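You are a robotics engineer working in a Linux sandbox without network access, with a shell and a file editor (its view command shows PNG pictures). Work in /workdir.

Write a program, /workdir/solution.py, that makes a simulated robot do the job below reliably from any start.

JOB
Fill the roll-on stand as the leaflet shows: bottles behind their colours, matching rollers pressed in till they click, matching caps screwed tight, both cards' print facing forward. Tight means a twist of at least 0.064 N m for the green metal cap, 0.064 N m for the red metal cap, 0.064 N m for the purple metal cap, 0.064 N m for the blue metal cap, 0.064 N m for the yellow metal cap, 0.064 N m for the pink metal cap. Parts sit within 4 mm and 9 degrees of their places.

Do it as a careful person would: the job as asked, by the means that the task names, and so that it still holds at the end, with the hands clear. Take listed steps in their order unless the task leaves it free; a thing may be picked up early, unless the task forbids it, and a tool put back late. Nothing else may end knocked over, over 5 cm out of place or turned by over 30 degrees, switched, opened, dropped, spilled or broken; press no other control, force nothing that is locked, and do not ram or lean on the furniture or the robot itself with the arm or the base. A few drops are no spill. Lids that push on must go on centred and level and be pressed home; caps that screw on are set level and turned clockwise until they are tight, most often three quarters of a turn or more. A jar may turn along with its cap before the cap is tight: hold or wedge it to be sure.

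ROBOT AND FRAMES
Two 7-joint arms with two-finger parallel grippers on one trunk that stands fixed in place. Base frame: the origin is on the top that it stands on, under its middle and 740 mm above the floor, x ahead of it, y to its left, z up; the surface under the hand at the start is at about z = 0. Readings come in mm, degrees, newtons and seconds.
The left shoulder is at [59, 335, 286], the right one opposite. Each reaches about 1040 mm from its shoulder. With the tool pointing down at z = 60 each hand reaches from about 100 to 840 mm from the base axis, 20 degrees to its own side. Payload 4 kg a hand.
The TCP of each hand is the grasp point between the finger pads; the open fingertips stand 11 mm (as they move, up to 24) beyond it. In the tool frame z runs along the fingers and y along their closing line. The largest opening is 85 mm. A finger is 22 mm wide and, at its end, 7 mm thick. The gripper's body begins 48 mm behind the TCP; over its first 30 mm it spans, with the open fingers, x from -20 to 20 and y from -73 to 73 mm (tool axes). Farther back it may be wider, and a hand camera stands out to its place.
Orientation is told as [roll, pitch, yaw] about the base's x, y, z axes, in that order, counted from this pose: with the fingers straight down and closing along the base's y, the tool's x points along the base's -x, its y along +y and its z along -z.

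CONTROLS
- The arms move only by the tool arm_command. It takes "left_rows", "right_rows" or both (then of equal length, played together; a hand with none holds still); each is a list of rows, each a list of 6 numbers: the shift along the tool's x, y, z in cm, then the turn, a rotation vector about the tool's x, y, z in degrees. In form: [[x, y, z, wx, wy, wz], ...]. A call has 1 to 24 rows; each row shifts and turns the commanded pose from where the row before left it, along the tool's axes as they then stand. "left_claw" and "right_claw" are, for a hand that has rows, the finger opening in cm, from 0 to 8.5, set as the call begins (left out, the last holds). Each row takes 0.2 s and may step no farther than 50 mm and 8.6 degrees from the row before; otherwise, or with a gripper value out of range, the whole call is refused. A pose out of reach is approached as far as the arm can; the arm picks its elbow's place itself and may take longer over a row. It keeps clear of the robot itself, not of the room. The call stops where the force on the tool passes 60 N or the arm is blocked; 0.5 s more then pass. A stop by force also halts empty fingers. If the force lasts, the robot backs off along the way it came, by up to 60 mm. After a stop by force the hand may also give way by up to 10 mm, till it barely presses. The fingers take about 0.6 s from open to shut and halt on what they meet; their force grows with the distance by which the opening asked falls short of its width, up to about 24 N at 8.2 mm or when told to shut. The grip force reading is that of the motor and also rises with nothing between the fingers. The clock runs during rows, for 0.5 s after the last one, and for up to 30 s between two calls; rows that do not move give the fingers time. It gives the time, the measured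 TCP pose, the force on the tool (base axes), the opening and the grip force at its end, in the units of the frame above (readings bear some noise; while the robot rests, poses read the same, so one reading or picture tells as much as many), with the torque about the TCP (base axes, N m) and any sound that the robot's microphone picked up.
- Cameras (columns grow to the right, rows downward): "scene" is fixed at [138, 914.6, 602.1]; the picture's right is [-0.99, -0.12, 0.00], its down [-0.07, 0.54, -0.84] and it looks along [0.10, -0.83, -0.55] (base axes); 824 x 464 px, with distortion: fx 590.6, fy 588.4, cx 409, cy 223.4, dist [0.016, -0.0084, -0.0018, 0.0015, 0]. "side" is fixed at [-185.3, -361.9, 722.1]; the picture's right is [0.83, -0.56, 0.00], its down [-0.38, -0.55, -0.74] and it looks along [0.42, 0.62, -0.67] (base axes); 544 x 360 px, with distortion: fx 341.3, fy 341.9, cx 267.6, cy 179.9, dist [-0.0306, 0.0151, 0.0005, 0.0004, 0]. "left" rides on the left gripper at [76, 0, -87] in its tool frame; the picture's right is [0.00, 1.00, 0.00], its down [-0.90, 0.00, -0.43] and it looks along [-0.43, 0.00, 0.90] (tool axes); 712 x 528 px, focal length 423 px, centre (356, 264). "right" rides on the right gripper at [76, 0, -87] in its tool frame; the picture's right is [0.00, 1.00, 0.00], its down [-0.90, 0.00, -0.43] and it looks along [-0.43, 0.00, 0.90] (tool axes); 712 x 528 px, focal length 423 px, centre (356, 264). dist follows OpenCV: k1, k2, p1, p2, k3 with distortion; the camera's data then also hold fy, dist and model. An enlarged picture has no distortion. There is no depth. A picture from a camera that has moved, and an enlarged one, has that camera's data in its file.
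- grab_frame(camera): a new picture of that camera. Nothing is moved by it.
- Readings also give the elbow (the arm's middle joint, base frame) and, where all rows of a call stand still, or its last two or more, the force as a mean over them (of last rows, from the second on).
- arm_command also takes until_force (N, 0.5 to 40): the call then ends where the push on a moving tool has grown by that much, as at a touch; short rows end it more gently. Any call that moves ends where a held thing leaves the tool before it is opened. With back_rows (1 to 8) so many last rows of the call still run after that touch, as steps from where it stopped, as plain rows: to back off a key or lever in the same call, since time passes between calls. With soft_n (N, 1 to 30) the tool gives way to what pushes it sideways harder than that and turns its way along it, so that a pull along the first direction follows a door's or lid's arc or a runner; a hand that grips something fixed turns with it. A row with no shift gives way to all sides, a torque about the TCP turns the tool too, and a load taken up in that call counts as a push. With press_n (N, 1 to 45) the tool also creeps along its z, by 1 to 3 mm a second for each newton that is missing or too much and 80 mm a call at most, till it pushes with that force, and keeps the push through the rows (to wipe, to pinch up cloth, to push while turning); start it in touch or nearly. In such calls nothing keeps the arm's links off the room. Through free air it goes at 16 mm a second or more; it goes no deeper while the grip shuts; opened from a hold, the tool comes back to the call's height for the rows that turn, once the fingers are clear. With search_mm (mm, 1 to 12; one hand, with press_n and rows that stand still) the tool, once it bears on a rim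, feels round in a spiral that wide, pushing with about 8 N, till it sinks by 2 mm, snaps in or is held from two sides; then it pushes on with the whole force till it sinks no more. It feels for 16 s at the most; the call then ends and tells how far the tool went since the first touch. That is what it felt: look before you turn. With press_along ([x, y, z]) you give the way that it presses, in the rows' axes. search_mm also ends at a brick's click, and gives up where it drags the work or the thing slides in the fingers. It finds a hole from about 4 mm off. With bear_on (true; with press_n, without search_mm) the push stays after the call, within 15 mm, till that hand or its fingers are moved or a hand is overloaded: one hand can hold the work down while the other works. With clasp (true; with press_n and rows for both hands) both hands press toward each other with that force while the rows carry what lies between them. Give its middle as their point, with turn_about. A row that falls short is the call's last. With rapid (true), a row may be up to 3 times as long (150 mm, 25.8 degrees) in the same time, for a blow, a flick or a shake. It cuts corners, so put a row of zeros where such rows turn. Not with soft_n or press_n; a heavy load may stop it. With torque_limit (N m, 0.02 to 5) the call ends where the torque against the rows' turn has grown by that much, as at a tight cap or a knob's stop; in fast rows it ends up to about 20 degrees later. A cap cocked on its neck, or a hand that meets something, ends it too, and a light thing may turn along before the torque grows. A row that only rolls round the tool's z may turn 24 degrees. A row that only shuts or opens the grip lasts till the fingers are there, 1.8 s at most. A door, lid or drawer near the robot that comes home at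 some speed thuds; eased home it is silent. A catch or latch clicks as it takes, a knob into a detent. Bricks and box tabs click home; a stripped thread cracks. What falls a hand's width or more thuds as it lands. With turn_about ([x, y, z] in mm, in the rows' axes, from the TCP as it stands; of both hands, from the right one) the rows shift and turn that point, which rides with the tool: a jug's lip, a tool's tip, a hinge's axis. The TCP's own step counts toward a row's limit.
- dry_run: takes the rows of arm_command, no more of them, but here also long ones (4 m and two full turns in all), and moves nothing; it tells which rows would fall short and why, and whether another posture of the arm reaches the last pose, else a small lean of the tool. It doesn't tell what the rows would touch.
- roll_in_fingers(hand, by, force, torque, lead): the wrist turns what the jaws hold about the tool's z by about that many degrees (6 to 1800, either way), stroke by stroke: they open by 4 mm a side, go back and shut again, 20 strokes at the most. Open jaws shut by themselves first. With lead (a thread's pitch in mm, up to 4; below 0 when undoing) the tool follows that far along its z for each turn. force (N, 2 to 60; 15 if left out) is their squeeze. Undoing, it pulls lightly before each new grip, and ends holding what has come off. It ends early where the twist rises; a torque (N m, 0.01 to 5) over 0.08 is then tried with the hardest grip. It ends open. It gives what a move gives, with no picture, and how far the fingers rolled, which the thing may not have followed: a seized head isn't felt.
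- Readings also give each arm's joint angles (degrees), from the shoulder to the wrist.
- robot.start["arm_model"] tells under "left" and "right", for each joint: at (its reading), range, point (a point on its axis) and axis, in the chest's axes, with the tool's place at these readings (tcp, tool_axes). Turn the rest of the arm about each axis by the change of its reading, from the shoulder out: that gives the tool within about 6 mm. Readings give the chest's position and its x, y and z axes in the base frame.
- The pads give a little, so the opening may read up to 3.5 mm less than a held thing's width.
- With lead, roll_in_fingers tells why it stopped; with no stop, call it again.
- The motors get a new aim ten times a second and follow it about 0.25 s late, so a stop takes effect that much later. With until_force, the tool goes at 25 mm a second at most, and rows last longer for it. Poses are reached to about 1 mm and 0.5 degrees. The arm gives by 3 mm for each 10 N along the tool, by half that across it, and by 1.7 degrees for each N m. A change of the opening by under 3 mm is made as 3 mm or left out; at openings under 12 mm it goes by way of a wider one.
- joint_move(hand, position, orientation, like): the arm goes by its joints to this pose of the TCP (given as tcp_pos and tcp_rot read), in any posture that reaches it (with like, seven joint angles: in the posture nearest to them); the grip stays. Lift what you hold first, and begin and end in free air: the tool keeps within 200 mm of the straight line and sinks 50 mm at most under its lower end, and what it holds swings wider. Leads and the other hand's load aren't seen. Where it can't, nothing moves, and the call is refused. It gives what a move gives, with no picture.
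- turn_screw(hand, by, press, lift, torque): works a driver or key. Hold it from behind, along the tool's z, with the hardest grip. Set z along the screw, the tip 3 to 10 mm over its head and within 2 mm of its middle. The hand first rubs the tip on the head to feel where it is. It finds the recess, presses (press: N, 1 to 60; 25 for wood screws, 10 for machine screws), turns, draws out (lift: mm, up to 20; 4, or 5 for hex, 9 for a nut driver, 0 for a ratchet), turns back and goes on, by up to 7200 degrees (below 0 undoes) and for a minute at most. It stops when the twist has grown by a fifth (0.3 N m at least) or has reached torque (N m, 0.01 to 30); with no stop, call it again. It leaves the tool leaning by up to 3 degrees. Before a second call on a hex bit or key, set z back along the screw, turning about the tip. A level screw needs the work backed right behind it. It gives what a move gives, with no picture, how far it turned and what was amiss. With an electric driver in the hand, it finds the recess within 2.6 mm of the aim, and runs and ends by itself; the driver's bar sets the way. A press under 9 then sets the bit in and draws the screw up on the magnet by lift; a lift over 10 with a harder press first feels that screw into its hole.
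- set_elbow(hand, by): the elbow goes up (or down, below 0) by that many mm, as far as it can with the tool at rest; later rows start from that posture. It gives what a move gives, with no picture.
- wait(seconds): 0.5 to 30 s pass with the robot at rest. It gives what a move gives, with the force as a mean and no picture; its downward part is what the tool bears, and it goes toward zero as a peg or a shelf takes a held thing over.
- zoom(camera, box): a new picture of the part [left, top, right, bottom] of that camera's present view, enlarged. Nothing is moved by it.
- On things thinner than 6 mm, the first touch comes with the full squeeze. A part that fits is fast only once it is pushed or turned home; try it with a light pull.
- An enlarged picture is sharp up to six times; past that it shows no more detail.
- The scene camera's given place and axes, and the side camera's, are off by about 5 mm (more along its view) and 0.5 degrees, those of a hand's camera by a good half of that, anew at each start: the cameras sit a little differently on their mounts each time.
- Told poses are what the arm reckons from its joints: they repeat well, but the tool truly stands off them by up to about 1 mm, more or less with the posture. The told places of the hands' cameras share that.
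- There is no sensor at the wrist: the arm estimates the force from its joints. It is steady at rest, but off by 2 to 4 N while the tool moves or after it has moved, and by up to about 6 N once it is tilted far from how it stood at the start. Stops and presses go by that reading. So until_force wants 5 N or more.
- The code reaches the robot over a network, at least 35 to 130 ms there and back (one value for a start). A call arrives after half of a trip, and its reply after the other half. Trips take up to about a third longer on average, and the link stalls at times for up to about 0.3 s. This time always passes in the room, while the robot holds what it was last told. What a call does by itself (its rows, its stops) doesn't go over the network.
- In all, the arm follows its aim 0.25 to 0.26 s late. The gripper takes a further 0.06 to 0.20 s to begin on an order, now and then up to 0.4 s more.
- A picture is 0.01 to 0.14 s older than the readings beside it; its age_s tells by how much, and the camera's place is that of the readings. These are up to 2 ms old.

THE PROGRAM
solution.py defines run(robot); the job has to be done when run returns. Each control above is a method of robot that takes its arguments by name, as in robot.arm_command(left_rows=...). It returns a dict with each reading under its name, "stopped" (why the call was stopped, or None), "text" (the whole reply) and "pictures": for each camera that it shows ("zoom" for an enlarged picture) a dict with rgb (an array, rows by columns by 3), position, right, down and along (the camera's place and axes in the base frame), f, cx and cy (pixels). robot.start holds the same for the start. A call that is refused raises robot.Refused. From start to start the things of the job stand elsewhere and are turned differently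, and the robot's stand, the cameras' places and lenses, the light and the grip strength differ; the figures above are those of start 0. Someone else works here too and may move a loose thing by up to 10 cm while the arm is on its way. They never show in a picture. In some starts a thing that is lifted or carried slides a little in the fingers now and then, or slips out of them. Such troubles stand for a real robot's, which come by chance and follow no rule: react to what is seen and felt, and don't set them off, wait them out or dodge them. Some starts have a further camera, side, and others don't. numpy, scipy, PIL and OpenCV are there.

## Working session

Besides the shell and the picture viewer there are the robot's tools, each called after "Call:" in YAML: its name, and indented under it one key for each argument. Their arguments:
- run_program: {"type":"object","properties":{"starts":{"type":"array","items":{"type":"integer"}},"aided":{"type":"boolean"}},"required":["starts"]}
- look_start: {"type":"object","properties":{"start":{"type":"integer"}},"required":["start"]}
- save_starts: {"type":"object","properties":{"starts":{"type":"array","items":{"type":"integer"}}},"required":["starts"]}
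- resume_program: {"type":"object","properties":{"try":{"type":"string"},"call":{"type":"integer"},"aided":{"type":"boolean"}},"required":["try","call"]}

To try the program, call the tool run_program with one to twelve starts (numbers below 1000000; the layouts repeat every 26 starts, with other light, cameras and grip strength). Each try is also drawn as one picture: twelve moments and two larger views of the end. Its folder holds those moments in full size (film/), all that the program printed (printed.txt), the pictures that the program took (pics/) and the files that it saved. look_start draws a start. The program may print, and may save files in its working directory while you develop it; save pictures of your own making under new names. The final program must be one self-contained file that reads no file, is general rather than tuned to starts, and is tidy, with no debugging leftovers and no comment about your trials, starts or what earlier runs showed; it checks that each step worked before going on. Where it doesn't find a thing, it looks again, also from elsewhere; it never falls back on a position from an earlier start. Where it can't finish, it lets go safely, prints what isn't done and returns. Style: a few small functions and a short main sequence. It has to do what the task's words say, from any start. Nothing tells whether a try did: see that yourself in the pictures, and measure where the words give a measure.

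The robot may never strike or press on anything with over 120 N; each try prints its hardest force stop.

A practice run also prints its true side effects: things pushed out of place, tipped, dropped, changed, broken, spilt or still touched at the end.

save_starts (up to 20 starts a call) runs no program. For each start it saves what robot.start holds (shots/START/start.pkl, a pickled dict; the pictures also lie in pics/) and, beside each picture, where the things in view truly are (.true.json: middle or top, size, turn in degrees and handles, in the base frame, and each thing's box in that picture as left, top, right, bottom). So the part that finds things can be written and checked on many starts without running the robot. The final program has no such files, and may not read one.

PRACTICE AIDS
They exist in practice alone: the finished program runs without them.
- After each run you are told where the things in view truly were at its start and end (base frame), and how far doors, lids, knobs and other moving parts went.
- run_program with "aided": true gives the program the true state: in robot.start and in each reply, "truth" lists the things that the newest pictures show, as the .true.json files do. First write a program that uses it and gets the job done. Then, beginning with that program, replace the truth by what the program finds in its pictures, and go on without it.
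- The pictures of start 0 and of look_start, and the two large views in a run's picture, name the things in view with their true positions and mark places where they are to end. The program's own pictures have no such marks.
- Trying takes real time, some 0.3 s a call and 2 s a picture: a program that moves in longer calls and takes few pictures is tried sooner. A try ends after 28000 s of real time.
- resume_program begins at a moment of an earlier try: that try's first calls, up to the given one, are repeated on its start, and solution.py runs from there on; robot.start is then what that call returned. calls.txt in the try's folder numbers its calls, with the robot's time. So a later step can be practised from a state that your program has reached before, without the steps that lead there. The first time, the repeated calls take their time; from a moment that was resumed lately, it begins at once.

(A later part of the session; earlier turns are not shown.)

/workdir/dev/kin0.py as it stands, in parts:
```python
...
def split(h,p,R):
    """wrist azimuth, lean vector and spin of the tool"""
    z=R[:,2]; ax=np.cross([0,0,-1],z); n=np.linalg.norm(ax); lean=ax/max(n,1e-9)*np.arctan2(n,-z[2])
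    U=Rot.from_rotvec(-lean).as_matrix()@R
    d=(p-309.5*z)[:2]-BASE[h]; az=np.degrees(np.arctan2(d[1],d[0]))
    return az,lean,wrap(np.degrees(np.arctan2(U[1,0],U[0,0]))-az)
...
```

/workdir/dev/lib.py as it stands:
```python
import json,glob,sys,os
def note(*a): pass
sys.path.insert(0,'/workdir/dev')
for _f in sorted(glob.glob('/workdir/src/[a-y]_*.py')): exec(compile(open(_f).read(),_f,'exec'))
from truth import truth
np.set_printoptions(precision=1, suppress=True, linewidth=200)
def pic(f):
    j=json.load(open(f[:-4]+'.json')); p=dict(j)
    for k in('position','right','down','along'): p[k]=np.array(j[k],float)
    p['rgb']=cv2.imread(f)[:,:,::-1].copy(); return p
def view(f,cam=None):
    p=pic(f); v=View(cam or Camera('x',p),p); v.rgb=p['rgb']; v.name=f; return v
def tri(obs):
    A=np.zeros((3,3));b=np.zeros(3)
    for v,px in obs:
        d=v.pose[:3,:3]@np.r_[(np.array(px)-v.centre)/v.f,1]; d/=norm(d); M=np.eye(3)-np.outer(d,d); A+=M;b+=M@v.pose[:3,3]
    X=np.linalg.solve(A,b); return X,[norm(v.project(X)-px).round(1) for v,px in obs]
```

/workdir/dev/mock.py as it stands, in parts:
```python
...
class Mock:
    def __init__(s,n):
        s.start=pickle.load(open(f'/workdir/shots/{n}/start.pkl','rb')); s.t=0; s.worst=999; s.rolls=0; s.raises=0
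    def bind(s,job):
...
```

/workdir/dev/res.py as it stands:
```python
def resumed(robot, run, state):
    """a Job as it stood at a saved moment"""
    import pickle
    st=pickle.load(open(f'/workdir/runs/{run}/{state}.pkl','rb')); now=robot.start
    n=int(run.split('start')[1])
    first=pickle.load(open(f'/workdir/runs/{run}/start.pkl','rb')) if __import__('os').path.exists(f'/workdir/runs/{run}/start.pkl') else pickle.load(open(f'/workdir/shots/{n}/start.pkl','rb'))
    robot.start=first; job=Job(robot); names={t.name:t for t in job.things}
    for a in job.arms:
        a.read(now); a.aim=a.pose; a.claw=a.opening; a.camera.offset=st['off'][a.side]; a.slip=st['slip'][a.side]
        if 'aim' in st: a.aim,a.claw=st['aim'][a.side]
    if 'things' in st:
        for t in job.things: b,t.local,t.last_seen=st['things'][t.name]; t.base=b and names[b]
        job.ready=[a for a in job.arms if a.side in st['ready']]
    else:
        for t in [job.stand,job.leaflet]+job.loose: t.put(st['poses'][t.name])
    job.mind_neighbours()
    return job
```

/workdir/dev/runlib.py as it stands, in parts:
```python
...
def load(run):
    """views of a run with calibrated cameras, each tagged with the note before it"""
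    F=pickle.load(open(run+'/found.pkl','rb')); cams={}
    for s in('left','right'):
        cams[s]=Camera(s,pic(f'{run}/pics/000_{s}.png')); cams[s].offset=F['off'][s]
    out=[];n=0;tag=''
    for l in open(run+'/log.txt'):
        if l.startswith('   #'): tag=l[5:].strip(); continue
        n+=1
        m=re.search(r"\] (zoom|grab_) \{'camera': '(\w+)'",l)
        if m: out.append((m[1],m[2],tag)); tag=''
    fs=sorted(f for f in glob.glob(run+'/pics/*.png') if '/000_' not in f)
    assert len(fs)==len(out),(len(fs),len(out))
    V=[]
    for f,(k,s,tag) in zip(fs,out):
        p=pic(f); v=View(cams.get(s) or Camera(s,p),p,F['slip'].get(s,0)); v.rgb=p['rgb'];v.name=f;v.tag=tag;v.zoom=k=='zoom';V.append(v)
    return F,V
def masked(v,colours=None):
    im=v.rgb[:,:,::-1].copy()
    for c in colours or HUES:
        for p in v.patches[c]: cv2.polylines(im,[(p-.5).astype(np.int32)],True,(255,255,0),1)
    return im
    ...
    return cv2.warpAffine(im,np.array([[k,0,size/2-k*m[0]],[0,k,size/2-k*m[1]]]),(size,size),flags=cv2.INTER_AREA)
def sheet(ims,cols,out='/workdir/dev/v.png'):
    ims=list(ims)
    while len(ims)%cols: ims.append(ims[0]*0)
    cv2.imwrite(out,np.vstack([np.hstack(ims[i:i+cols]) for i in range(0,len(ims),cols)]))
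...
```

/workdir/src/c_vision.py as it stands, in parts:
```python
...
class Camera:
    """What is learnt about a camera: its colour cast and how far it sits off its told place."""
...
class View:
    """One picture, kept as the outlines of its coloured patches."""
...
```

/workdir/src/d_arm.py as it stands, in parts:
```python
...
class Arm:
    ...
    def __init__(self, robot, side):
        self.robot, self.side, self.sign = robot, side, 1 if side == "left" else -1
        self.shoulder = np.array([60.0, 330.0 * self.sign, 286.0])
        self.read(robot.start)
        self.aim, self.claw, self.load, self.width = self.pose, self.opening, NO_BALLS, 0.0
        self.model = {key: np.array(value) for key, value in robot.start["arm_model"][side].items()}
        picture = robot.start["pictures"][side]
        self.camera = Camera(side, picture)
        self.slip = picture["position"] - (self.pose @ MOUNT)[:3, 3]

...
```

```bash
cd /workdir; cat > dev/scr.py <<'EOF'
import sys,re
for n in sys.argv[2:]:
    out=[];on=False
    for l in open(f'/workdir/runs/{sys.argv[1]}_start{n}/log.txt'):
        if '=====' in l:
            on='screw' in l
            if on: out.append('\n '+l.split()[3][:3])
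        if not on: continue
        if '# screw' in l: out.append(l.split()[-2][0]+l.split()[-1])
        elif '# stand' in l:
            v=re.findall(r'-?\d+\.\d*',l)
            if abs(float(v[3]))>1.2 or float(v[4])<0.4: out.append(f'S({v[3]},{v[4]})')
        elif 'roll_' in l:
            m=re.search(r'rolled: ([\d.]+)',l); b=re.search(r"'by': (?:np.float64\()?([\d.]+)",l)
            if 'stopped' in l or float(b[1])<60: out.append(f"{float(m[1]):.0f}"+('!' if 'rose' in l else '?' if 'stopped' in l else ''))
            else: out.append('.')
        elif '# forced' in l: out.append('F'+l.split()[3][:3])
        elif 'FAILED' in l or 'no swing' in l: out.append(l.split()[1])
    print(n,' '.join(out))
EOF
python3 dev/scr.py 030 8 11 12 13 18 19 22 | cut -c1-200
```

```text
8 
 gre r9 . . . . . . 28! 2! F3.3 
 red r9 . . . . . . 27! 9! F4.0 
 pur r9 . . . . . . 22! 2! S(-2.3,0.58) F3.3 
 blu r9 . . . . . . 22! 3! S(-5.8,0.5) F3.3 
 yel r9 . . . . . . 21! 2! S(-3.,0.48) F3.6 
 pin r9 . . . . . . 22! 3! F3.6
11 
 gre l9 . . . . . . 22! 3! S(-4.8,0.7) F3.0 
 red l9 . . . . . . 27! 2! S(-6.7,0.65) F3.0 
 pur l9 . . . . . . 27! 2! S(-2.7,0.54) F3.1 
 yel r9 . . . . . . 22! 2! S(-4.9,0.52) F4.7 
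 pin r9 S(-3.7,0.07) r9 S(0.1,0.39) S(-0.,0.32) . . . . . . S(0.4,0.36) 27! S(-0.1,0.34) 2! S(-6.5,0.33) F4.3
12 
 gre l9 . . . . . . 22! 2! F2.7 
 red l9 S(-0.,0.32) . . . . . . S(-0.2,0.29) 21! S(-0.2,0.28) 2! S(-0.6,0.3) F2.9 
 pur l9 . . . . . . 21! 3! F3.1 
 blu l9 . . . . . . S(-0.2,0.39) 22! 2! F2.2 
 yel l9 . . . . . . 27! 2! S(-6.7,0.53) F2.2 
 pin l9 . . . . . . 22! 2! S(-4.6,0.51) F2.7
13 
 gre l9 . . . . . . 22! 2! S(-4.4,0.6) F3.0 
 red l9 S(-1.4,0.59) . . . . . . 22! 2! F2.6 
 pur l9 S(0.,0.36) S(-0.1,0.37) . . . . . . S(0.,0.36) 22! S(-0.,0.35) 2! S(-4.9,0.38) F3.5 
 blu r9 S(-6.9,0.55) . . . . . . 27! 2! S(-7.4,0.5) F4.3 
 yel r9 S(-3.8,0.11) r9 . . . . . . 21! 2! S(-7.2,0.58) F4.3 
 pin r9 S(-5.7,0.05) no r9 . . . . . . 22! 2! S(-9.4,0.64) F4.1
18 
 gre l9 S(-0.5,0.33) S(0.3,0.2) FAILED 
 red l9 S(-0.1,0.33) . . . . . . S(0.1,0.35) 22! S(0.1,0.36) 2! S(-0.,0.37) F2.6 
 pur l9 S(-0.1,0.38) S(0.1,0.36) . . . . . . S(0.1,0.34) 22! S(-0.,0.34) 3! S(-0.1,0.33) F2.6 
 blu l9 S(-0.1,0.32) . . . . . . S(-0.3,0.35) 22! S(0.1,0.34) 2! S(-0.1,0.32) F2.2 
 yel l9 S(-0.,0.38) . . . . . . 22! 2! S(-4.7,0.48) F2.4 
 pin l9 S(-0.,0.36) S(0.1,0.36) . . . . . . S(-0.,0.37) 21! S(0.1,0.39) 12! S(-0.2,0.38) F2.5 
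 gre l9 S(-0.,0.35) S(-0.,0.32) . . . . . . S(-0.,0.3) 22! S(-0.2,0.32) 9! S(-0.1,0.32) F2.7
19 
 gre r9 . . . . . . 27! 2! S(-2.8,0.45) F3.8 
 red r9 S(-7.9,0.52) . . . . . . 22! 3! F3.5 
 pur r9 S(0.,0.39) S(0.1,0.29) . . . . . . S(0.2,0.3) 22! S(-0.3,0.28) 3! S(-1.5,0.28) F3.0 
 blu r9 . . . . . . 22! 3! F3.4 
 pin r9 . . . . . . 27! 3! S(-6.8,0.48) F3.9
22 
 gre r9 S(-0.1,0.38) S(0.1,0.36) . . . . . . S(-0.,0.33) 22! S(-0.,0.35) 2! S(0.,0.33) F3.1 
 red r9 S(-1.3,0.57) . . . . . . 27! 2! S(-3.,0.43) F3.6 
 pur r9 S(-6.3,0.49) S(0.2,0.35) . . . . . . S(0.,0.35) 22! S(-0.,0.34) 2! S(-4.5,0.35) F3.7 
 blu r9 S(-8.1,0.53) . . . . . . 22! 2! F3.5 
 yel r9 S(-4.9,0.7) . . . . . . 22! 2! F2.9 
 pin r9 . . . . . . 22! 2! S(-5.4,0.62) F3.6
```

```bash
cd /workdir; for n in 8 11 12 13 14 15 17 18 19 20 21 22; do echo -n "$n: "; grep -E '# (rolled .*\(|forced .*\()' runs/030_start$n/log.txt | sed -E 's/.*# rolled ([0-9]+)\.0 ([0-9]) \(([0-9]+)\.0, (-?[0-9]+)\.0, (-?[0-9]+)\.0, (-?[0-9]+)\.0\)/\2:\4[\5,\6]/; s/.*# forced True ([0-9]\.[0-9]).*\(([0-9]+)\.0, (-?[0-9]+)\.0, (-?[0-9]+)\.0, (-?[0-9]+)\.0\)/F\1:\3[\4,\5] |/' | tr '\n' ' '; echo; done; grep -h roll_ runs/030_start8/log.txt | sed -n '7,8p' | cut -c150-400
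```

```text
8: 0:51[-141,-47] 1:20[-140,-48] 2:17[-140,-48] F3.3:17[-143,-48] | 
11: 0:-69[38,-138] 1:-99[40,-138] 2:-104[35,-143] F3.0:-104[32,-143] | 
12: 0:86[-93,-89] 1:54[-91,-89] 2:49[-90,-89] F2.7:49[-95,-89] | 
13: 0:-68[-118,-114] 1:-100[-117,-114] 2:-105[-120,-118] F3.0:-106[-125,-119] | 
14: 0:-18[-85,-80] 1:-50[-83,-81] 2:-58[-82,-81] F2.1:-58[-86,-81] | 
15: 0:61[-164,-160] 1:29[-162,-160] 2:26[-163,-160] F3.0:25[-165,-160] | 
17: 
18: 0:-122[79,-96] 1:-155[81,-96] 2:-157[80,-96] F2.7:-161[78,-97] | 
19: 0:151[-157,-152] 1:121[-154,-152] 2:115[-157,-155] F3.8:114[-169,-163] | 
20: 0:-112[-153,-60] 1:-144[-152,-60] 2:-145[-152,-60] F3.7:-147[-156,-61] | 
21: 0:109[-102,-98] 1:77[-100,-98] 2:72[-100,-98] F1.4:72[-103,-98] | 
22: 0:9[-88,6] 1:-24[-86,6] 2:-28[-87,6] F3.1:-28[-91,5] | 
e': 0.075, 'lead': 2.0} ['fingers rolled: 28.0', 'strokes: 2', 'stopped: the twist at the wrist rose to the torque asked for']
e': 0.075, 'lead': 2.0} ['fingers rolled: 2.0', 'strokes: 2', 'stopped: the twist at the wrist rose to the torque asked for']
```

```bash
cd /workdir; cat > dev/ev.py <<'EOF'
import sys,re
num=lambda s:[float(x) for x in re.findall(r'-?\d+\.?\d*(?:e-?\d+)?',s)]
for n in sys.argv[2:]:
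    out=[];t=0;step='';seen=set()
    for l in open(f'/workdir/runs/{sys.argv[1]}_start{n}/log.txt'):
        if l[0]=='[':
            t=float(l[1:l.index(']')])
            m=re.search(r"'(stopped: [^']*|heard: (?!snap)[^']*)",l)
            if m and 'twist' not in l: out.append(f'{t:.0f} {step}: {m[1][:70]}')
            continue
        w=l.split()[1:]; txt=' '.join(w)
        if w[0]=='=====': step=' '.join(w[2:]); continue
        if w[0]=='call': call=w[1]; continue
        v=num(txt)
        if w[0]=='in' and (max(map(abs,v[:2]))>1.5 or abs(v[2])>3 or v[3]<.4) or w[0] in('LOST','FAILED') or w[0]=='check' and (v[-1]<=.5 or abs(v[3])+abs(v[4])>9) or w[0]=='stand' and v[4]<=.2 or w[0]=='seated' and v[-1]<4 or w[0]=='lowered' and v[0]>3 and step not in seen:
            if w[0]=='lowered': seen.add(step)
            out.append(f"{t:.0f} c{call} {step}: "+txt.replace(step,'').replace('array','').replace("'true', ",'T')[:90])
    print('START',n); print('\n'.join(out))
EOF
python3 dev/ev.py 030 8 11 12 13 14 15 | cut -c1-150
```

```text
START 8
131 c84 green bottle: in hand  [-0.8 2. -0.8] 0.67 0.54 (T([ 0.4, -0.2, 0.4]), 0)
380 c280 green roller: in hand  [-1.1 1.8 -0.2] 0.54 0.5 (T([ 0.4, -0.1, 0.1]), 1)
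384 c280 green roller: lowered to 5.3 aim 2.5
420 c342 red roller: in hand  [ 4.3 -1.1 0.2] 0.83 0.17 (T([2.2, 0.1, 1.8]), 2)
424 c342 red roller: lowered to 5.2 aim 2.5
531 c427 purple roller: in hand  [0. 0. 0.] 0.0 0.0 (T([ 0.4, 0.2, -0.2]), 0)
720 c572 pink roller: lowered to 5.5 aim 2.5
800 c662 green cap: in hand  [ 0.8 -0.6 3.2] 0.42 0.5 (T([-0.1, -0.4, 0.1]), 0)
START 11
232 c202 purple bottle: in hand  [-0.7 1.7 0.1] 0.92 0.88 (T([ 0.5, -0.6, 0.3]), 0)
302 c263 yellow bottle: seated  [-0.6 0.3 0.6] [3.8]
321 c295 pink bottle: in hand  [ 0.2 -1.3 3.6] 1.0 0.71 (T([ 0.2, 0.3, -0.1]), 1)
324 c295 pink bottle: lowered to 21.2 aim 19.5
336 c295 pink bottle: seated  [-1.7 2. 2.1] [3.8]
373 c330 green roller: in hand  [ 3.1 -0.2 1.5] 0.96 0.17 (T([1.9, 0.8, 1.4]), 2)
408 c366 red roller: in hand  [ 2.8 -0.1 1.1] 0.88 0.17 (T([ 1.6, -0.1, 1.5]), 6)
411 c366 red roller: lowered to 5.4 aim 2.5
492 c366 red roller: in hand  [3.2 0.6 1.4] 0.79 0.17 (T([2.2, 0.5, 2.4]), 6)
556 c511 purple roller: in hand  [2.1 0.2 1. ] 0.79 0.08 (T([ 1.8, -0. , 1.7]), 6)
559 c511 purple roller: lowered to 5.3 aim 2.5
618 c563 blue roller: in hand  [ 2.4 -2.2 -1.2] 0.96 0.75 (T([-0.2, 0.1, 1.3]), 1)
621 c563 blue roller: lowered to 5.4 aim 2.5
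668 c563 blue roller: LOST  12.4 [285.7 291.9 85.9]
822 c563 blue roller: FAILED deliver 
852 c834 yellow roller: in hand  [ 1.5 -2.1 -1.2] 0.96 0.92 (T([-0.2, 0.6, -0.4]), 0)
856 c834 yellow roller: lowered to 5.2 aim 2.5
943 c878 pink roller: in hand  [ 0.7 -2. 0.6] 0.71 0.67 (T([-0.2, -0.3, -0.4]), 0)
1111 c940 blue roller: FAILED deliver 
1338 c1315 pink cap: in hand  [ 0.7 -1.6 2.6] 0.42 0.33 None
1814 c1510 pink cap: stand [ 1.1 3.7 -0. -3.7] 0.07
1957 c1557 header card: stand [-3.8 2. 0. -4.7] 0.05
1982 c1557 header card: stand [-3. 4.2 0. 0.3] 0.07
2003 c1557 header card: stand [-3.1 1.4 0. -0.4] 0.07
2023 c1557 header card: stand [-2.9 0.6 0. -1.1] 0.07
START 12
173 c113 green bottle: in hand  [-0.5 1.8 0.6] 1.0 0.79 (T([0.4, 0.2, 0.5]), 0)
251 c179 purple bottle: in hand  [-0.8 2. -0.8] 0.92 0.67 (T([ 1. , 0.2, -0.8]), 0)
408 c309 green roller: in hand  [-0.9 0.7 1.5] 0.38 0.38 (T([-0.2, 0. , -0.5]), 0)
432 c342 red roller: check  [325.9 30.9 5.9] [0. 0. 0.] [0. 0. 0.] 0.0
439 c342 red roller: check  [325.9 30.9 5.9] [0. 0. 0.] [0. 0. 0.] 0.0
629 c456 blue roller: lowered to 4.4 aim 2.5
694 c540 yellow roller: in hand  [3.5 0. 0.6] 1.0 0.17 (T([ 2.8, -0.1, 1. ]), 1)
703 c540 yellow roller: seated  [-0.1 0.7 0.5] [3.3]
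1805 c1135 price card: in hand  [-1.9 1.8 0.7] 1.0 0.79 (T([-1.4, 0. , -0.2]), 0)
START 13
266 c203 blue bottle: seated  [-0.1 -0. 0.3] [3.8]
294 c234 yellow bottle: seated  [-0.4 0.4 0.7] [3.8]
328 c264 pink bottle: seated  [0.4 0.5 0.9] [3.8]
392 c296 green roller: in hand  [0. 0. 0.] 0.0 0.0 (T([-1.6, 0.5, -0.6]), 0)
442 c349 red roller: in hand  [ 1.9 -2.5 0.5] 0.79 0.75 (T([-0.2, 0.3, 0. ]), 0)
446 c349 red roller: lowered to 5.4 aim 2.5
572 c434 purple roller: in hand  [0. 0. 0.] 0.0 0.0 (T([-1.3, 0.2, -0.5]), 0)
610 c494 blue roller: check  [374.8 103.1 6.2] [-5.1 6.7 0.1] [ 0. 0. -0.2] 1.0
671 yellow roller: heard: thud
671 c542 yellow roller: LOST  0.0 [254.8 215.5 119.5]
872 c704 red cap: in hand  [5.5 3.2 2.5] 0.75 0.12 None
1002 c824 pink cap: in hand  [ 1. -1.1 4.5] 0.5 0.46 None
1508 c1034 yellow cap: stand [-2.9 2.5 0. -3.8] 0.11
1671 c1120 pink cap: stand [ 0.5 -1.1 0. -5.7] 0.05
1822 c1174 header card: stand [-1.6 2.4 0. -1.8] 0.04
1888 c1214 price card: in hand  [0.5 0.4 4. ] 0.54 0.54 (T([ 0.8, 0.1, -0.2]), 0)
START 14
153 c98 green bottle: lowered to 22.3 aim 19.5
360 c296 pink bottle: in hand  [ 1.8 -2.6 2.8] 0.54 0.5 (T([ 0.3, 0.1, -0.7]), 0)
364 c296 pink bottle: lowered to 24.4 aim 21.5
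398 c352 green roller: check  [407.1 -62.5 6.2] [0. 0. 0.] [0. 0. 0.] 0.0
405 c352 green roller: check  [407.1 -62.5 6.2] [0. 0. 0.] [0. 0. 0.] 0.0
438 c352 green roller: in hand  [0. 0. 0.] 0.0 0.0 (T([ 0.4, -0. , -0.7]), 0)
506 c406 red roller: in hand  [ 1.6 -1.4 0.4] 0.71 0.67 (T([-0.1, -0. , 0.1]), 0)
509 c406 red roller: lowered to 4.5 aim 2.5
645 c537 blue roller: in hand  [ 2.9 -0.1 0.7] 0.67 0.21 (T([0.9, 0.7, 2.2]), 9)
648 c537 blue roller: lowered to 4.5 aim 2.5
694 c537 blue roller: LOST  11.9 [215. 161. 87.7]
832 c537 blue roller: FAILED deliver 
891 c800 yellow roller: in hand  [ 2. -2.3 1.5] 0.88 0.79 (T([ 0. , 0.3, -1.2]), 0)
894 c800 yellow roller: lowered to 4.9 aim 2.5
952 c883 pink roller: in hand  [ 5.4 -2.5 -0.6] 0.79 0.21 (T([1.4, 0.2, 1.6]), 2)
954 c883 pink roller: lowered to 4.8 aim 2.5
1001 c883 pink roller: LOST  12.4 [232.3 69.4 88.3]
1074 c883 pink roller: in hand  [ 1.9 -3.1 -0.8] 0.54 0.42 (T([-0.7, 0.6, -0.1]), 0)
1228 c1040 blue roller: FAILED deliver 
START 15
206 c172 purple bottle: in hand  [-0.6 1.6 -0.2] 0.92 0.79 (T([ 1.6, -0.3, -0.2]), 0)
296 c263 pink bottle: in hand  [ 0.7 -0.3 3.2] 0.71 0.71 (T([0.1, 0.1, 0.7]), 0)
374 c296 green roller: in hand  [0. 0. 0.] 0.0 0.0 (T([-0.6, -0.4, -1.1]), 0)
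514 c425 blue roller: check  [354.5 82.3 6.2] [-6.7 6.3 0.1] [-0. -0. -0.2] 1.0
869 c741 pink cap: in hand  [ 1.5 -1.7 2.3] 0.67 0.67 None
1664 c1051 price card: in hand  [ 0.7 3.2 15.7] 0.79 0.54 (T([-0.1, 0.5, -0.9]), 0)
1677 c1051 price card: lowered to 8.4 aim 2.5
1682 c1051 price card: check  [541.4 276. 31.5] [ 0.2 6.5 -0. ] [ 0. 0. -1.4] 0.29
1790 c1051 price card: FAILED deliver 
1902 c1231 price card: FAILED deliver 
```

```bash
cd /workdir; python3 dev/ev.py 030 17 18 19 20 21 22 | grep -v -e 'seated' | cut -c1-140; grep -B8 -m1 LOST runs/030_start11/log.txt | cut -c1-220
```

```text
START 17
282 c216 yellow bottle: check  [208.1 -73.2 33.5] [0. 0. 0.] [0. 0. 0.] 0.0
287 c216 yellow bottle: check  [208.3 -72.9 33.5] [0. 0. 0.] [0. 0. 0.] 0.0
292 c216 yellow bottle: check  [208.5 -73.1 33.5] [0. 0. 0.] [0. 0. 0.] 0.0
298 c216 yellow bottle: check  [208.2 -72.8 33.5] [0. 0. 0.] [0. 0. 0.] 0.0
303 c216 yellow bottle: check  [208.5 -73.2 33.5] [0. 0. 0.] [0. 0. 0.] 0.0
308 c216 yellow bottle: check  [208.6 -72.8 33.5] [0. 0. 0.] [0. 0. 0.] 0.0
313 c216 yellow bottle: check  [208.4 -73.2 33.5] [0. 0. 0.] [0. 0. 0.] 0.0
313 c216 yellow bottle: FAILED deliver 
337 c281 pink bottle: in hand  [ 0.9 2.1 -0.6] 0.38 0.17 (T([1.7, 0.7, 2.4]), 0)
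430 green roller: heard: thud
430 c347 green roller: LOST  0.0 [ 343.6 -696.8 120.3]
630 c347 green roller: FAILED deliver 
682 c575 red roller: in hand  [0. 0. 0.] 0.0 0.0 (T([-0.3, -0.1, -0.3]), 0)
740 c623 purple roller: in hand  [0. 0. 0.] 0.0 0.0 (T([ 0.4, -0.3, -0.1]), 1)
802 c668 blue roller: stand [ 0.8 -2.5 0.3 0.2] 0.18
1038 c786 green roller: FAILED deliver 
1248 c1160 red cap: FAILED screw 
1626 c1289 pink cap: FAILED screw 
1626 c1289 red cap: FAILED screw 
1626 c1289 pink cap: FAILED screw 
1663 c1289 header card: lowered to 5.4 aim 2.5
START 18
469 c407 green roller: in hand  [0. 0. 0.] 0.0 0.0 (T([-0.5, 0.3, 0.4]), 1)
507 c437 red roller: stand [-0.1 0.3 0.1 1. ] 0.19
518 c437 red roller: in hand  [ 1.9 -3.4 0.8] 0.83 0.62 (T([ 1.1, -0. , -1.9]), 1)
522 c437 red roller: lowered to 5.9 aim 2.5
582 c504 purple roller: in hand  [3.7 0.5 1.5] 0.92 0.08 (T([4. , 0.1, 0.9]), 7)
617 c538 blue roller: in hand  [ 2.1 -3.6 -0.9] 0.83 0.71 (T([ 1.6, 0.1, -0.6]), 0)
620 c538 blue roller: lowered to 6.0 aim 2.5
726 c609 yellow roller: in hand  [ 0.9 -2.5 -0.7] 0.83 0.62 (T([ 0.6, 0.1, -0.3]), 1)
729 c609 yellow roller: lowered to 5.9 aim 2.5
832 c687 pink roller: in hand  [ 1.8 -4. -1.3] 0.75 0.46 (T([ 0.5, 0.3, -0.1]), 1)
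836 c687 pink roller: lowered to 7.5 aim 4.5
1158 c1021 green cap: stand [ 0.3 -0.1 0. 0.3] 0.2
1162 c1021 green cap: FAILED screw 
1946 c1278 header card: lowered to 21.5 aim 19.5
START 19
173 c119 green bottle: in hand  [-0.4 1.7 1.8] 1.0 1.0 (T([1.1, 0.3, 0.2]), 0)
238 c184 purple bottle: in hand  [ 0.1 2.5 -2.4] 0.67 0.21 (T([ 1. , -0.3, 3.4]), 0)
338 c277 pink bottle: in hand  [ 2.3 1.8 -1.9] 0.79 0.08 (T([ 0.6, -0.1, 5.4]), 1)
346 c277 pink bottle: lowered to 4.2 aim 2.5
380 c305 green roller: in hand  [0. 0. 0.] 0.0 0.0 (T([-0.2, -0.5, 1.4]), 1)
563 c414 blue roller: in hand  [ 1.6 -1.8 1. ] 0.83 0.79 (T([-0.3, 0.4, 1. ]), 1)
567 c414 blue roller: lowered to 5.3 aim 2.5
627 c494 yellow roller: check  [367.3 18.5 6. ] [0. 0. 0.] [0. 0. 0.] 0.0
643 c494 yellow roller: FAILED deliver 
704 pink roller: heard: thud
704 c533 pink roller: LOST  0.0 [279.4 77.6 119.5]
760 c533 pink roller: in hand  [0. 0. 0.] 0.0 0.0 (T([-0.9, 0.2, 0.7]), 0)
775 c629 yellow roller: FAILED deliver 
1737 c1084 header card: stand [ 0.4 -3.4 -0. -4.8] 0.11
1813 c1155 price card: in hand  [-0.9 1.7 -1.7] 1.0 0.33 (T([-0.5, 0.3, -0.5]), 0)
START 20
189 c144 red bottle: in hand  [-0.3 -0.2 3.2] 0.71 0.58 (T([ 0.3, -0.3, 0.5]), 0)
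285 c244 yellow bottle: in hand  [ 0.5 -0.3 3.5] 1.0 0.92 (T([ 1.2, 0.3, -0.6]), 0)
355 c306 green roller: in hand  [0. 0. 0.] 0.0 0.0 (T([-0.3, -0. , 0.3]), 0)
393 c338 red roller: in hand  [ 1.3 -1.7 -0.9] 1.0 1.0 (T([ 0.9, -0. , -0.4]), 0)
396 c338 red roller: lowered to 5.3 aim 2.5
462 c377 purple roller: stand [-0.8 -0.9 -0.1 0.6] 0.2
463 c377 purple roller: in hand  [0. 0. 0.] 0.0 0.0 (T([-0.3, -0.4, 0.3]), 1)
463 c377 purple roller: stand [-0.3 0.3 -0.2 -0.1] 0.18
464 c377 purple roller: stand [-0.5 0.5 -0.1 -0.3] 0.19
515 c448 blue roller: stand [-2.2 0.1 0.1 -0.1] 0.18
526 c448 blue roller: stand [-1.9 0.7 -0. 0.9] 0.17
538 c448 blue roller: stand [-2.2 0.5 0. 0.2] 0.19
549 c448 blue roller: stand [-1.9 0.5 -0. 0.6] 0.17
598 c448 blue roller: stand [-1.5 0.6 0. 0.9] 0.18
609 c448 blue roller: stand [-2.6 0.5 0.1 0.6] 0.17
621 c448 blue roller: stand [-1.9 0.1 -0. 0.4] 0.19
632 c448 blue roller: stand [-2.4 0.4 -0.1 0.7] 0.16
683 c448 blue roller: stand [-1.9 0.2 -0. 0.5] 0.18
694 c448 blue roller: stand [-2.2 0.5 -0. 0.6] 0.17
706 c448 blue roller: stand [-2.3 0.5 -0. 0.6] 0.18
717 c448 blue roller: stand [-2.1 0.6 0. 0.5] 0.17
772 c448 blue roller: stand [-1.9 0.6 -0. 0.7] 0.17
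784 c448 blue roller: stand [-2.3 0.3 -0. 0.2] 0.19
795 c448 blue roller: stand [-2.3 0.6 0. 0.5] 0.18
807 c448 blue roller: stand [-2.1 0.3 -0. 0.3] 0.18
859 c448 blue roller: stand [-1.7 0.7 -0. 0.6] 0.18
870 c448 blue roller: stand [-1.8 0.5 -0.1 0.9] 0.18
882 c448 blue roller: stand [-1.9 0.3 -0. 0.7] 0.15
894 c448 blue roller: stand [-2. 0.4 -0. 0.7] 0.17
948 c448 blue roller: stand [-1.9 0.3 0. 0.5] 0.15
959 c448 blue roller: stand [-1.7 0.4 -0.1 0.5] 0.19
971 c448 blue roller: stand [-1.8 0.2 -0. 0.3] 0.18
982 c448 blue roller: stand [-2. 0.4 0. 0.3] 0.18
1035 c448 blue roller: stand [-2. 0.6 -0.1 0.8] 0.16
1046 c448 blue roller: stand [-2.1 0.2 0. 0.3] 0.19
1058 c448 blue roller: stand [-2.4 0.3 -0. 0.8] 0.16
1069 c448 blue roller: stand [-2. 0.4 -0. 0.6] 0.18
1120 c448 blue roller: stand [-1.2 -0.1 -0. 0.3] 0.14
1132 c448 blue roller: stand [-2. 0.7 -0. 0.7] 0.18
1143 c448 blue roller: stand [-2.5 0.5 -0. 0.5] 0.17
1155 c448 blue roller: stand [-2.4 0.5 -0. 0.3] 0.18
1173 c448 blue roller: FAILED deliver 
1210 c1021 yellow roller: in hand  [2.3 1.2 0.6] 0.5 0.04 (T([2.2, 0.9, 1.1]), 7)
START 21
269 c212 green bottle: in hand  [ 0.1 2. -0.7] 0.88 0.46 (T([1.2, 0.3, 0.4]), 0)
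456 c340 blue bottle: in hand  [-0.6 1.6 0.9] 1.0 0.96 (T([ 1.2, -0. , -0.2]), 0)
592 c454 pink bottle: FAILED deliver 
661 c502 pink bottle: FAILED deliver 
708 c551 green roller: in hand  [0. 0. 0.] 0.0 0.0 (T([ 0.4, 1. , -0.5]), 0)
725 c597 red roller: check  [ 107.8 -524.5 5.8] [0. 0. 0.] [0. 0. 0.] 0.0
729 c597 red roller: check  [ 107.8 -524.5 5.8] [0. 0. 0.] [0. 0. 0.] 0.0
905 c739 yellow roller: lowered to 5.3 aim 2.5
1012 c846 green cap: in hand  [-0.9 2.2 -0. ] 0.96 0.83 (T([0.3, 0.2, 0.6]), 1)
1519 c1153 blue cap: FAILED screw 
1519 c1153 yellow cap: FAILED screw 
1519 c1153 blue cap: FAILED screw 
1519 c1153 yellow cap: FAILED screw 
START 22
396 c297 green roller: in hand  [0. 0. 0.] 0.0 0.0 (T([ 0.4, 0.4, -0.9]), 0)
665 c521 pink roller: in hand  [ 1. -2.5 0.7] 0.62 0.54 (T([-0.4, 0.3, -0.7]), 1)
669 c521 pink roller: lowered to 5.5 aim 2.5
926 c752 yellow cap: in hand  [-2.3 -0.6 -1.8] 0.92 0.17 None
940 c784 pink cap: check  [ 228.6 -110.6 14.7] [0. 0. 0.] [0. 0. 0.] 0.0
1795 c1125 price card: in hand  [-0.7 2. -0.1] 1.0 0.75 (T([0.2, 0.3, 0.4]), 0)
[663.9] arm_c r n1 p[271.6 286.   97.1] r[  0. -54.  27.] F5.6 w12.4 J[97. 52.  9. 95. 84. 41. 42.]  
   # lowered to 5.4 aim 2.5
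[664.8] arm_c r n2 p[271.8 285.2 100.1] r[ -0. -54.  27.] F-1.3 w12.4 J[96. 52.  8. 95. 84. 41. 43.]  
[665.8] arm_c r n2 p[267.1 283.4 101.4] r[  0. -54.  27.] F0.0 w12.4 J[97. 52.  8. 96. 84. 42. 43.] {'until_force': 10} 
[666.5] arm_c r n1 p[268.6 282.9  96.9] r[  0. -54.  27.] F3.0 w12.4 J[97. 52.  8. 96. 84. 41. 42.]  
[667.3] arm_c r n1 p[268.8 283.2  96.8] r[  0. -54.  27.] F5.1 w12.4 J[97. 52.  9. 96. 84. 41. 42.]  
   # lowered to 5.1 aim 2.5
[668.2] arm_c r n2 p[268.4 283.1 100.1] r[  0. -54.  27.] F-1.0 w12.4 J[97. 52.  8. 96. 84. 41. 43.]  
   # LOST blue roller 12.4 [285.7 291.9  85.9]
```

```bash
cd /workdir; cat > dev/pv.py <<'EOF'
"""pictures of a run, each with the note that follows it"""
from runlib import *
def index(run):
    run=f'/workdir/runs/{run}'; out=[]; step=''; call=0
    for l in open(run+'/log.txt'):
        if l.startswith('   #'):
            w=l[5:].strip()
            if w.startswith('====='): step=w[6:]
            elif w.startswith('call'): call=int(w.split()[1])
            elif out and not out[-1]['note']: out[-1]['note']=w
        elif (m:=re.search(r"\[([\d.]+)\] zoom \{'camera': '(\w+)'",l)): out.append(dict(t=float(m[1]),side=m[2],note='',step=step,call=call,run=run))
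    fs=sorted((f for f in glob.glob(run+'/pics/*zoom*.png')),key=lambda f:int(os.path.basename(f).split('_')[0]))
    assert len(fs)>=len(out),(len(fs),len(out))
    for o,f in zip(out,fs): o['f']=f
    return out
_C={}
def getview(o):
    run=o['run']
    if (run,o['side']) not in _C:
        F=pickle.load(open(run+'/found.pkl','rb')); S=pickle.load(open(run+'/start.pkl','rb')); c=Camera(o['side'],S['pictures'][o['side']]); c.offset=F['off'][o['side']]; _C[run,o['side']]=c,F['slip'][o['side']]
    c,slip=_C[run,o['side']]; p=pic(o['f']); v=View(c,p,slip); v.rgb=p['rgb']; return v
def state(o): return pickle.load(open(f"{o['run']}/state{o['call']}.pkl",'rb'))
def show(items,cols=4,w=400,mask=True):
    ims=[]
    for o in items:
        v=getview(o); im=cv2.resize(masked(v) if mask else v.rgb[:,:,::-1].copy(),(w,w*528//712),interpolation=cv2.INTER_AREA)
        cv2.putText(im,f"{o['run'][-2:]} {o['t']:.0f} {o['note'][:26]}",(3,14),0,.45,(0,255,255),1); ims.append(im)
    ims+=[ims[0]*0]*(-len(ims)%cols)
    cv2.imwrite('/workdir/dev/v.png',np.vstack([np.hstack(ims[i:i+cols]) for i in range(0,len(ims),cols)]))
def at(run,t,word=''):
    return min((o for o in index(run) if word in o['note']),key=lambda o:abs(o['t']-t))
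EOF
cd dev; ls ../runs/030_start12/pics | sed -n '20,26p'; python3 -c "
from pv import *
show([at('030_start%d'%n,t,w) for n,t,w in [(8,531,'in hand'),(13,392,'in hand'),(17,682,'in hand'),(19,760,'in hand'),(12,432,'check'),(14,398,'check'),(21,725,'check'),(22,940,'check'),(17,282,'check'),(20,515,'stand'),(18,1158,'stand'),(11,1982,'stand')]])"
```

```text
020_zoom.png
021_zoom.json
021_zoom.png
022_zoom.json
022_zoom.png
026_zoom.json
026_zoom.png
```

View /workdir/dev/v.png

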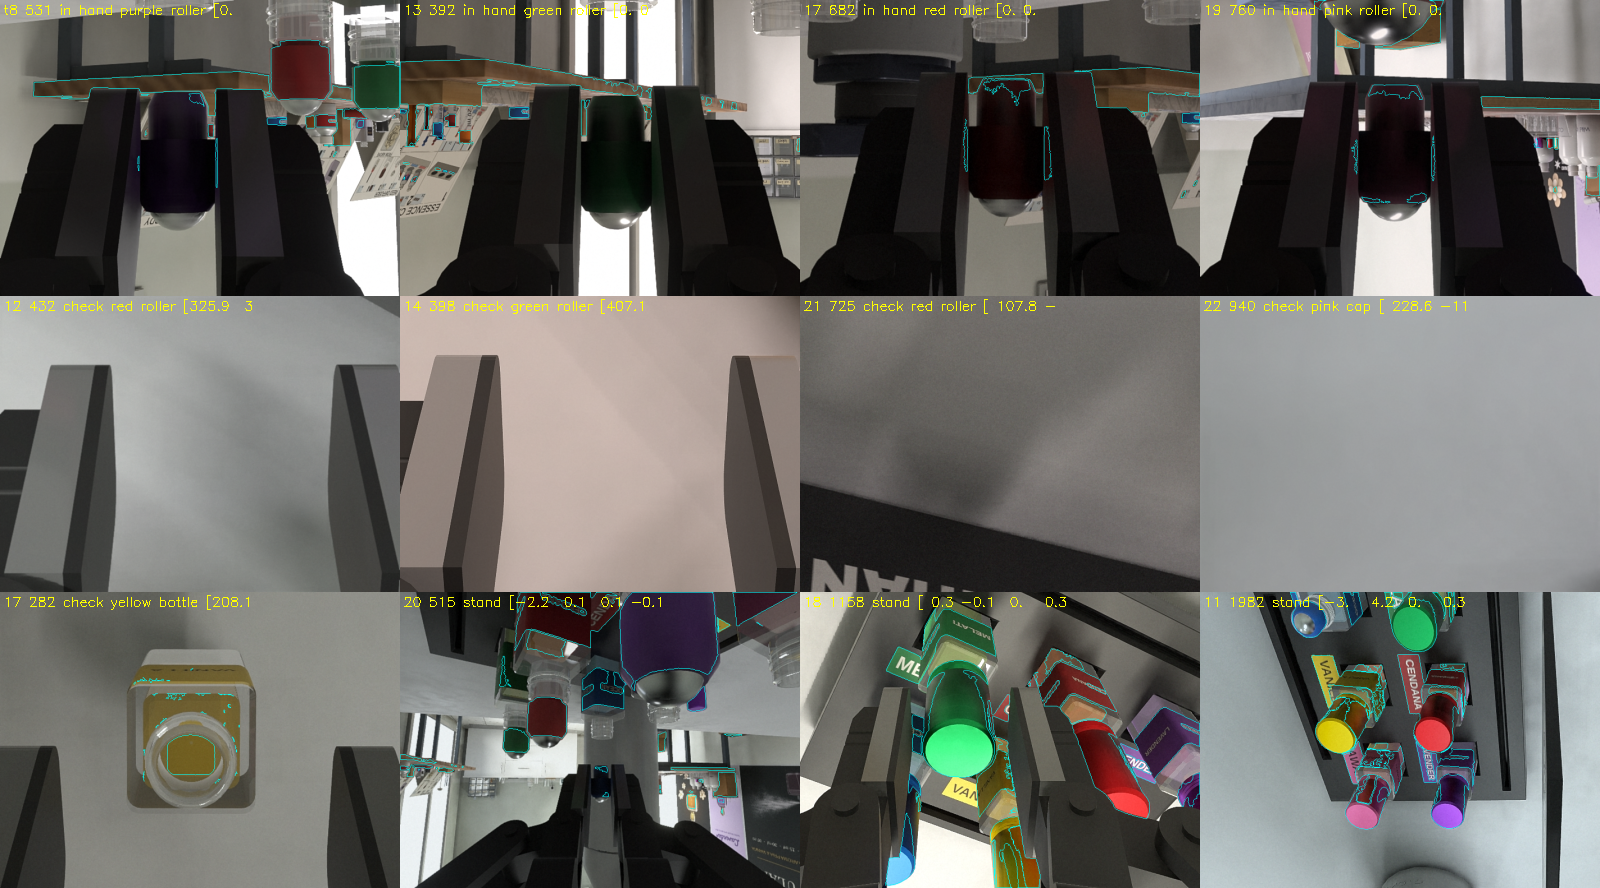

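```bash
cd /workdir; cat > dev/ih.py <<'EOF'
import sys,re,numpy as np
num=lambda s:[float(x) for x in re.findall(r'-?\d+\.?\d*(?:e-?\d+)?',s)]
for n in sys.argv[2:]:
    out=[]
    for l in open(f'/workdir/runs/{sys.argv[1]}_start{n}/log.txt'):
        if '# plan' in l: p=num(l); arm=l.split()[4][0]; k=0
        elif '# took' in l: tk=num(l)
        elif '# in hand' in l and 'true' in l:
            v=num(l); T=v[5:8]; k+=1
            if (np.hypot(T[0],T[2])>1.7 or v[8]>2) and k==1: out.append(f"{l.split()[3][:3]}{l.split()[4][0]} {arm} sk{p[2]:.0f} z{p[5]} lean{np.hypot(*p[6:8]):.0f}>{np.hypot(*p[12:14]):.0f} w{tk[-1]} T{T[0]},{T[2]} {v[8]:.0f}° est{v[0]},{v[1]}")
            elif k==1: out.append('.'+l.split()[4][0]+('s' if p[2] else ''))
    print(n,' '.join(o if o[0]=='.' else '\n     '+o for o in out))
EOF
python3 dev/ih.py 030 8 11 12 13 14 15 17 18 19 20 21 22
```

```text
8 .b .b .b .b .b .b .r 
     redr r sk-20 z7.7 lean35>55 w12.4 T2.2,1.8 2° est4.3,-1.1 .r 
     blur l sk0 z7.5 lean35>55 w12.4 T1.1,-1.8 1° est0.6,-0.0 .r 
     pinr r sk20 z10.1 lean55>35 w12.9 T0.6,0.4 10° est1.4,-0.3 .c .c
11 .b .b .b .b .b .b 
     grer r sk-20 z7.5 lean35>55 w12.0 T1.9,1.4 2° est3.1,-0.2 
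     redr r sk20 z7.9 lean35>55 w11.6 T1.6,1.5 6° est2.8,-0.1 
     redr r sk20 z7.9 lean35>55 w11.6 T2.2,2.4 6° est3.2,0.6 
     purr r sk-20 z7.6 lean35>55 w12.0 T1.8,1.7 6° est2.1,0.2 .r .r .r .c
12 .b .b .b .b .b .b .r .r .r .r 
     yelr l sk-20 z7.1 lean35>55 w12.3 T2.8,1.0 1° est3.5,0.0 .r .c .c
13 .b .b .b .b .b .b 
     grer r sk0 z7.5 lean35>55 w12.5 T-1.6,-0.6 0° est0.0,0.0 .r .r .r .r .r .c .c
14 .b .b .b .b .b .b .r .r .r 
     blur l sk20 z7.7 lean35>55 w12.4 T0.9,2.2 9° est2.9,-0.1 .r 
     pinr l sk-20 z7.7 lean35>55 w12.4 T1.4,1.6 2° est5.4,-2.5 .r .c
15 .b .b .b .b .b .b .r .r .r .r .r .r .c .c
17 .b .b .b .b 
     pinb r sk0 z38.2 lean20>20 w20.0 T1.7,2.4 0° est0.9,2.1 
     yelb r sk0 z38.0 lean20>20 w20.0 T1.6,0.7 0° est1.1,0.2 .r .r .r .r .r .c
18 .b .b .b .b .b .b .r 
     redr l sk0 z7.0 lean35>55 w12.4 T1.1,-1.9 1° est1.9,-3.4 
     purr l sk-20 z7.1 lean35>55 w12.4 T4.0,0.9 7° est3.7,0.5 
     blur l sk0 z7.2 lean35>55 w12.4 T1.6,-0.6 0° est2.1,-3.6 .r .r .c .c
19 .b 
     redb r sk0 z38.2 lean20>20 w20.0 T0.6,3.3 1° est0.4,0.2 
     purb r sk0 z38.2 lean0>0 w20.0 T1.0,3.4 0° est0.1,2.5 .b .b 
     pinb l sk0 z38.3 lean0>0 w20.0 T0.6,5.4 1° est2.3,1.8 .r .r .r .r .r .c .c
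20 .b .b .b .b .b .b .r .r .r 
     yelr l sk20 z7.7 lean35>55 w12.5 T2.2,1.1 7° est2.3,1.2 .r .r .c
21 .b .b .b .b .b .r .r .r .r .r .c .c
22 .b .b .b .b .b .b .r .r .r .r .r .r .c .c
```

```bash
cd /workdir; for n in 13 17 19; do grep -B9 -m1 'heard: thud' runs/030_start$n/log.txt | grep -e '# plan' -e '# took' -e thud -e arm_c | tail -5 | cut -c1-175; grep -B22 -m1 'heard: thud' runs/030_start$n/log.txt | grep -e '# plan' | cut -c1-150; done; sed -n '/===== deliver yellow roller/,/FAILED/p' runs/030_start19/log.txt | grep '#' | head -12 | cut -c1-170; sed -n '/===== deliver pink bottle/,/FAILED/p' runs/030_start21/log.txt | grep -e '#' -e short | head -24 | cut -c1-210;  sed -n '/===== screw blue/,/FAILED/p' runs/030_start21/log.txt | grep -e '#' -e short | head -5 | cut -c1-210; sed -n '/===== screw red/,/FAILED/p' runs/030_start17/log.txt | grep -e '#' -e short | head -5 | cut -c1-210
```

```text
[663.0] arm_c r n2 p[294.3  92.2  27.6] r[  0.  35. 138.] F-2.2 w14.0 J[  91.   57.   22.   84.   14.   59. -128.] {'right_claw': 0.0} 
   # took yellow roller [-0.2  0.1 -0.1] [0.1 0.3 0.1] 14.0
[664.0] arm_c r n2 p[293.9  92.8  73.2] r[ -0.  35. 137.] F-1.0 w14.0 J[  92.   53.   23.   84.   14.   64. -126.]  
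[669.7] arm_c r n24 p[245.9 194.4 137.7] r[ 39. -13. -55.] F-2.2 w14.0 J[ 87.  38.  -5. 103.  66.  46. -12.]  
[671.0] arm_c r n13 p[239.8 208.5 136.8] r[ 38. -24. -37.] F-1.4 w0.0 J[ 88.  39.  -5. 105.  75.  45.  -1.]  ['heard: thud', 'stopped in row 3 (right hand): the held thing lef
   # plan yellow roller right 70 12.4 20 [  79.5  548.7    7.9  -23.1  -26.3 -120.8] [ 95.9 423.5  77.   32.9 -44.1 120.8]
[426.3] arm_c r n2 p[ 331.8 -750.    27.4] r[  0.  35. 180.] F-2.6 w26.1 J[-93.  50. -22. 110. -52.  22. 128.]  
[427.5] arm_c r n2 p[ 331.9 -750.    27.4] r[  0.  35. 180.] F-2.5 w12.5 J[-93.  50. -22. 110. -52.  22. 128.] {'right_claw': 0.0} 
   # took green roller [-0.1 -0.1  0.3] [ 0.2 -0.3  0.1] 12.5
[428.5] arm_c r n2 p[ 332.3 -749.4   72.8] r[ -0.  35. 179.] F-0.8 w12.5 J[-90.  43. -18. 110. -49.  29. 120.]  
[430.4] arm_c r n24 p[ 331.2 -698.7  140.8] r[-11.  30. 168.] F-1.6 w0.0 J[-82.  31. -10. 111. -41.  42.  96.]  ['heard: thud', 'stopped in row 5 (right hand): the held thing 
   # plan green roller right 40 12.4 0 [-77.2 427.5   7.5  -0.6 -35.   76.2] [-46.2 329.5  77.   54.9   3.2 -40.5]
[697.4] arm_c l n2 p[348.9  12.4  27.5] r[ 0. 35. 45.] F-0.9 w26.8 J[ 25.  49.  -0. 105. -44.  50. 147.]  
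[698.9] arm_c l n2 p[348.9  12.4  27.4] r[ 0. 35. 45.] F-0.9 w12.3 J[ 25.  49.  -0. 105. -44.  50. 147.] {'left_claw': 0.0} 
   # took pink roller [0.2 0.2 0.5] [-0.   0.1  0.1] 12.3
[700.0] arm_c l n2 p[348.3  12.7  72.4] r[-0. 35. 45.] F0.0 w12.3 J[ 26.  43.   2. 104. -43.  55. 143.]  
[703.8] arm_c l n24 p[291.6  89.5 136.4] r[ 45.   0. 134.] F0.5 w0.0 J[ 27.  36.  20. 116. -48.  73.  72.]  ['heard: thud', 'stopped in row 14 (left hand): the held thing left
   # plan pink roller left 52 12.4 0 [ -25.   456.1    7.5  -24.7   24.8 -110.2] [-86.3 430.5  77.   47.2 -28.3 -34.6]
   # ===== deliver yellow roller
   # call 494
   # check yellow roller [367.6  19.7   6.1] [ 0.7 -0.1  0. ] [ 0.  -0.   3.9] 1.0
   # plan yellow roller right 87 12.4 -20 [ 25.1 397.7   7.5  33.6   9.8  81.1] [ 97.4 497.8  77.   -0.9 -55.   81.7]
   # check yellow roller [367.3  18.5   6.1] [-0.3 -1.1  0. ] [-0.   0.  -0.4] 1.0
   # took yellow roller [ 0.1 -0.5  0.3] [ 0.1  0.1 -0.1] 0.0
   # check yellow roller [367.3  18.5   6. ] [0. 0. 0.] [0. 0. 0.] 0.0
   # locate yellow roller [(0.66, [341.0, 87.0]), (0.17, [197.0, 47.0]), (0.17, [557.0, 80.0])]
   # locate yellow roller [(0.9, [340.0, 87.0]), (0.17, [197.0, 47.0]), (0.17, [557.0, 80.0])]
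   # check yellow roller [338.6  86.1   6.3] [-1.7 -1.   0.1] [  60.7 -169.5    0. ] 1.0
   # FAILED deliver yellow roller
   # ===== deliver yellow roller
   # ===== deliver pink bottle
   # call 454
   # check pink bottle [ 196.1 -288.1   33.5] [ 2.  -1.6 -0. ] [  0.    0.  -21.6] 0.58
   # plan pink bottle left 20 20 0 [-77.6 518.9  38.  -19.5  -4.3   0.1] [-73.8 577.6  38.  -20.    0.  -16.2]
   # check pink bottle [ 193.7 -286.7   33.5] [-2.4  1.4  0. ] [ 0.   0.  19.2] 1.0
   # took pink bottle [0.  0.1 0.3] [ 0.2 -0.1  0.1] 19.9
   # lowered to 0.2 aim -1.5
   # check pink bottle [ 222.1 -338.5   33.6] [1.  0.3 0.1] [ 0.   0.  -2.7] 1.0
   # plan pink bottle left 20 20 0 [-73.2 579.3  38.  -20.    0.9 -19.5] [-73.8 577.6  38.  -20.    0.  -16.2]
   # check pink bottle [ 221.3 -338.9   33.5] [-0.9 -0.4  0. ] [0.  0.  1.2] 1.0
   # took pink bottle [ 0.2 -0.2  0.1] [-0.   0.   0.1] 19.9
   # lowered to -0.3 aim -2.5
   # check pink bottle [ 221.6 -339.1   33.6] [ 0.4 -0.3  0.1] [ 0.   0.  -2.4] 1.0
   # FAILED deliver pink bottle
   # ===== deliver pink bottle
   # call 502
   # check pink bottle [ 221.5 -339.    33.6] [-0.   0.   0.1] [ 0.   0.  -0.1] 1.0
   # plan pink bottle left 20 20 0 [-73.3 579.5  38.  -20.    0.9 -19.2] [-73.8 577.6  38.  -20.    0.  -16.2]
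   # check pink bottle [ 220.7 -339.6   33.5] [-0.9 -0.6  0. ] [0.  0.  1.6] 1.0
   # took pink bottle [-0.3  0.1 -0.6] [-0.1  0.2  0.3] 20.3
   # lowered to -0.5 aim -2.5
   # check pink bottle [ 221.6 -339.    33.6] [ 0.4 -0.2  0.1] [ 0.   0.  -2.6] 1.0
   # plan pink bottle left 20 20 0 [-73.3 579.5  38.  -20.    0.9 -19.3] [-73.8 577.6  38.  -20.    0.  -16.2]
   # check pink bottle [ 220.8 -339.    33.5] [-0.8 -0.   0. ] [0. 0. 4.] 0.75
   # ===== screw blue cap
   # call 1153
   # FAILED screw blue cap
   # ===== screw blue cap
   # call 1153
   # ===== screw red cap
   # call 1160
   # FAILED screw red cap
   # ===== screw red cap
   # call 1289
```

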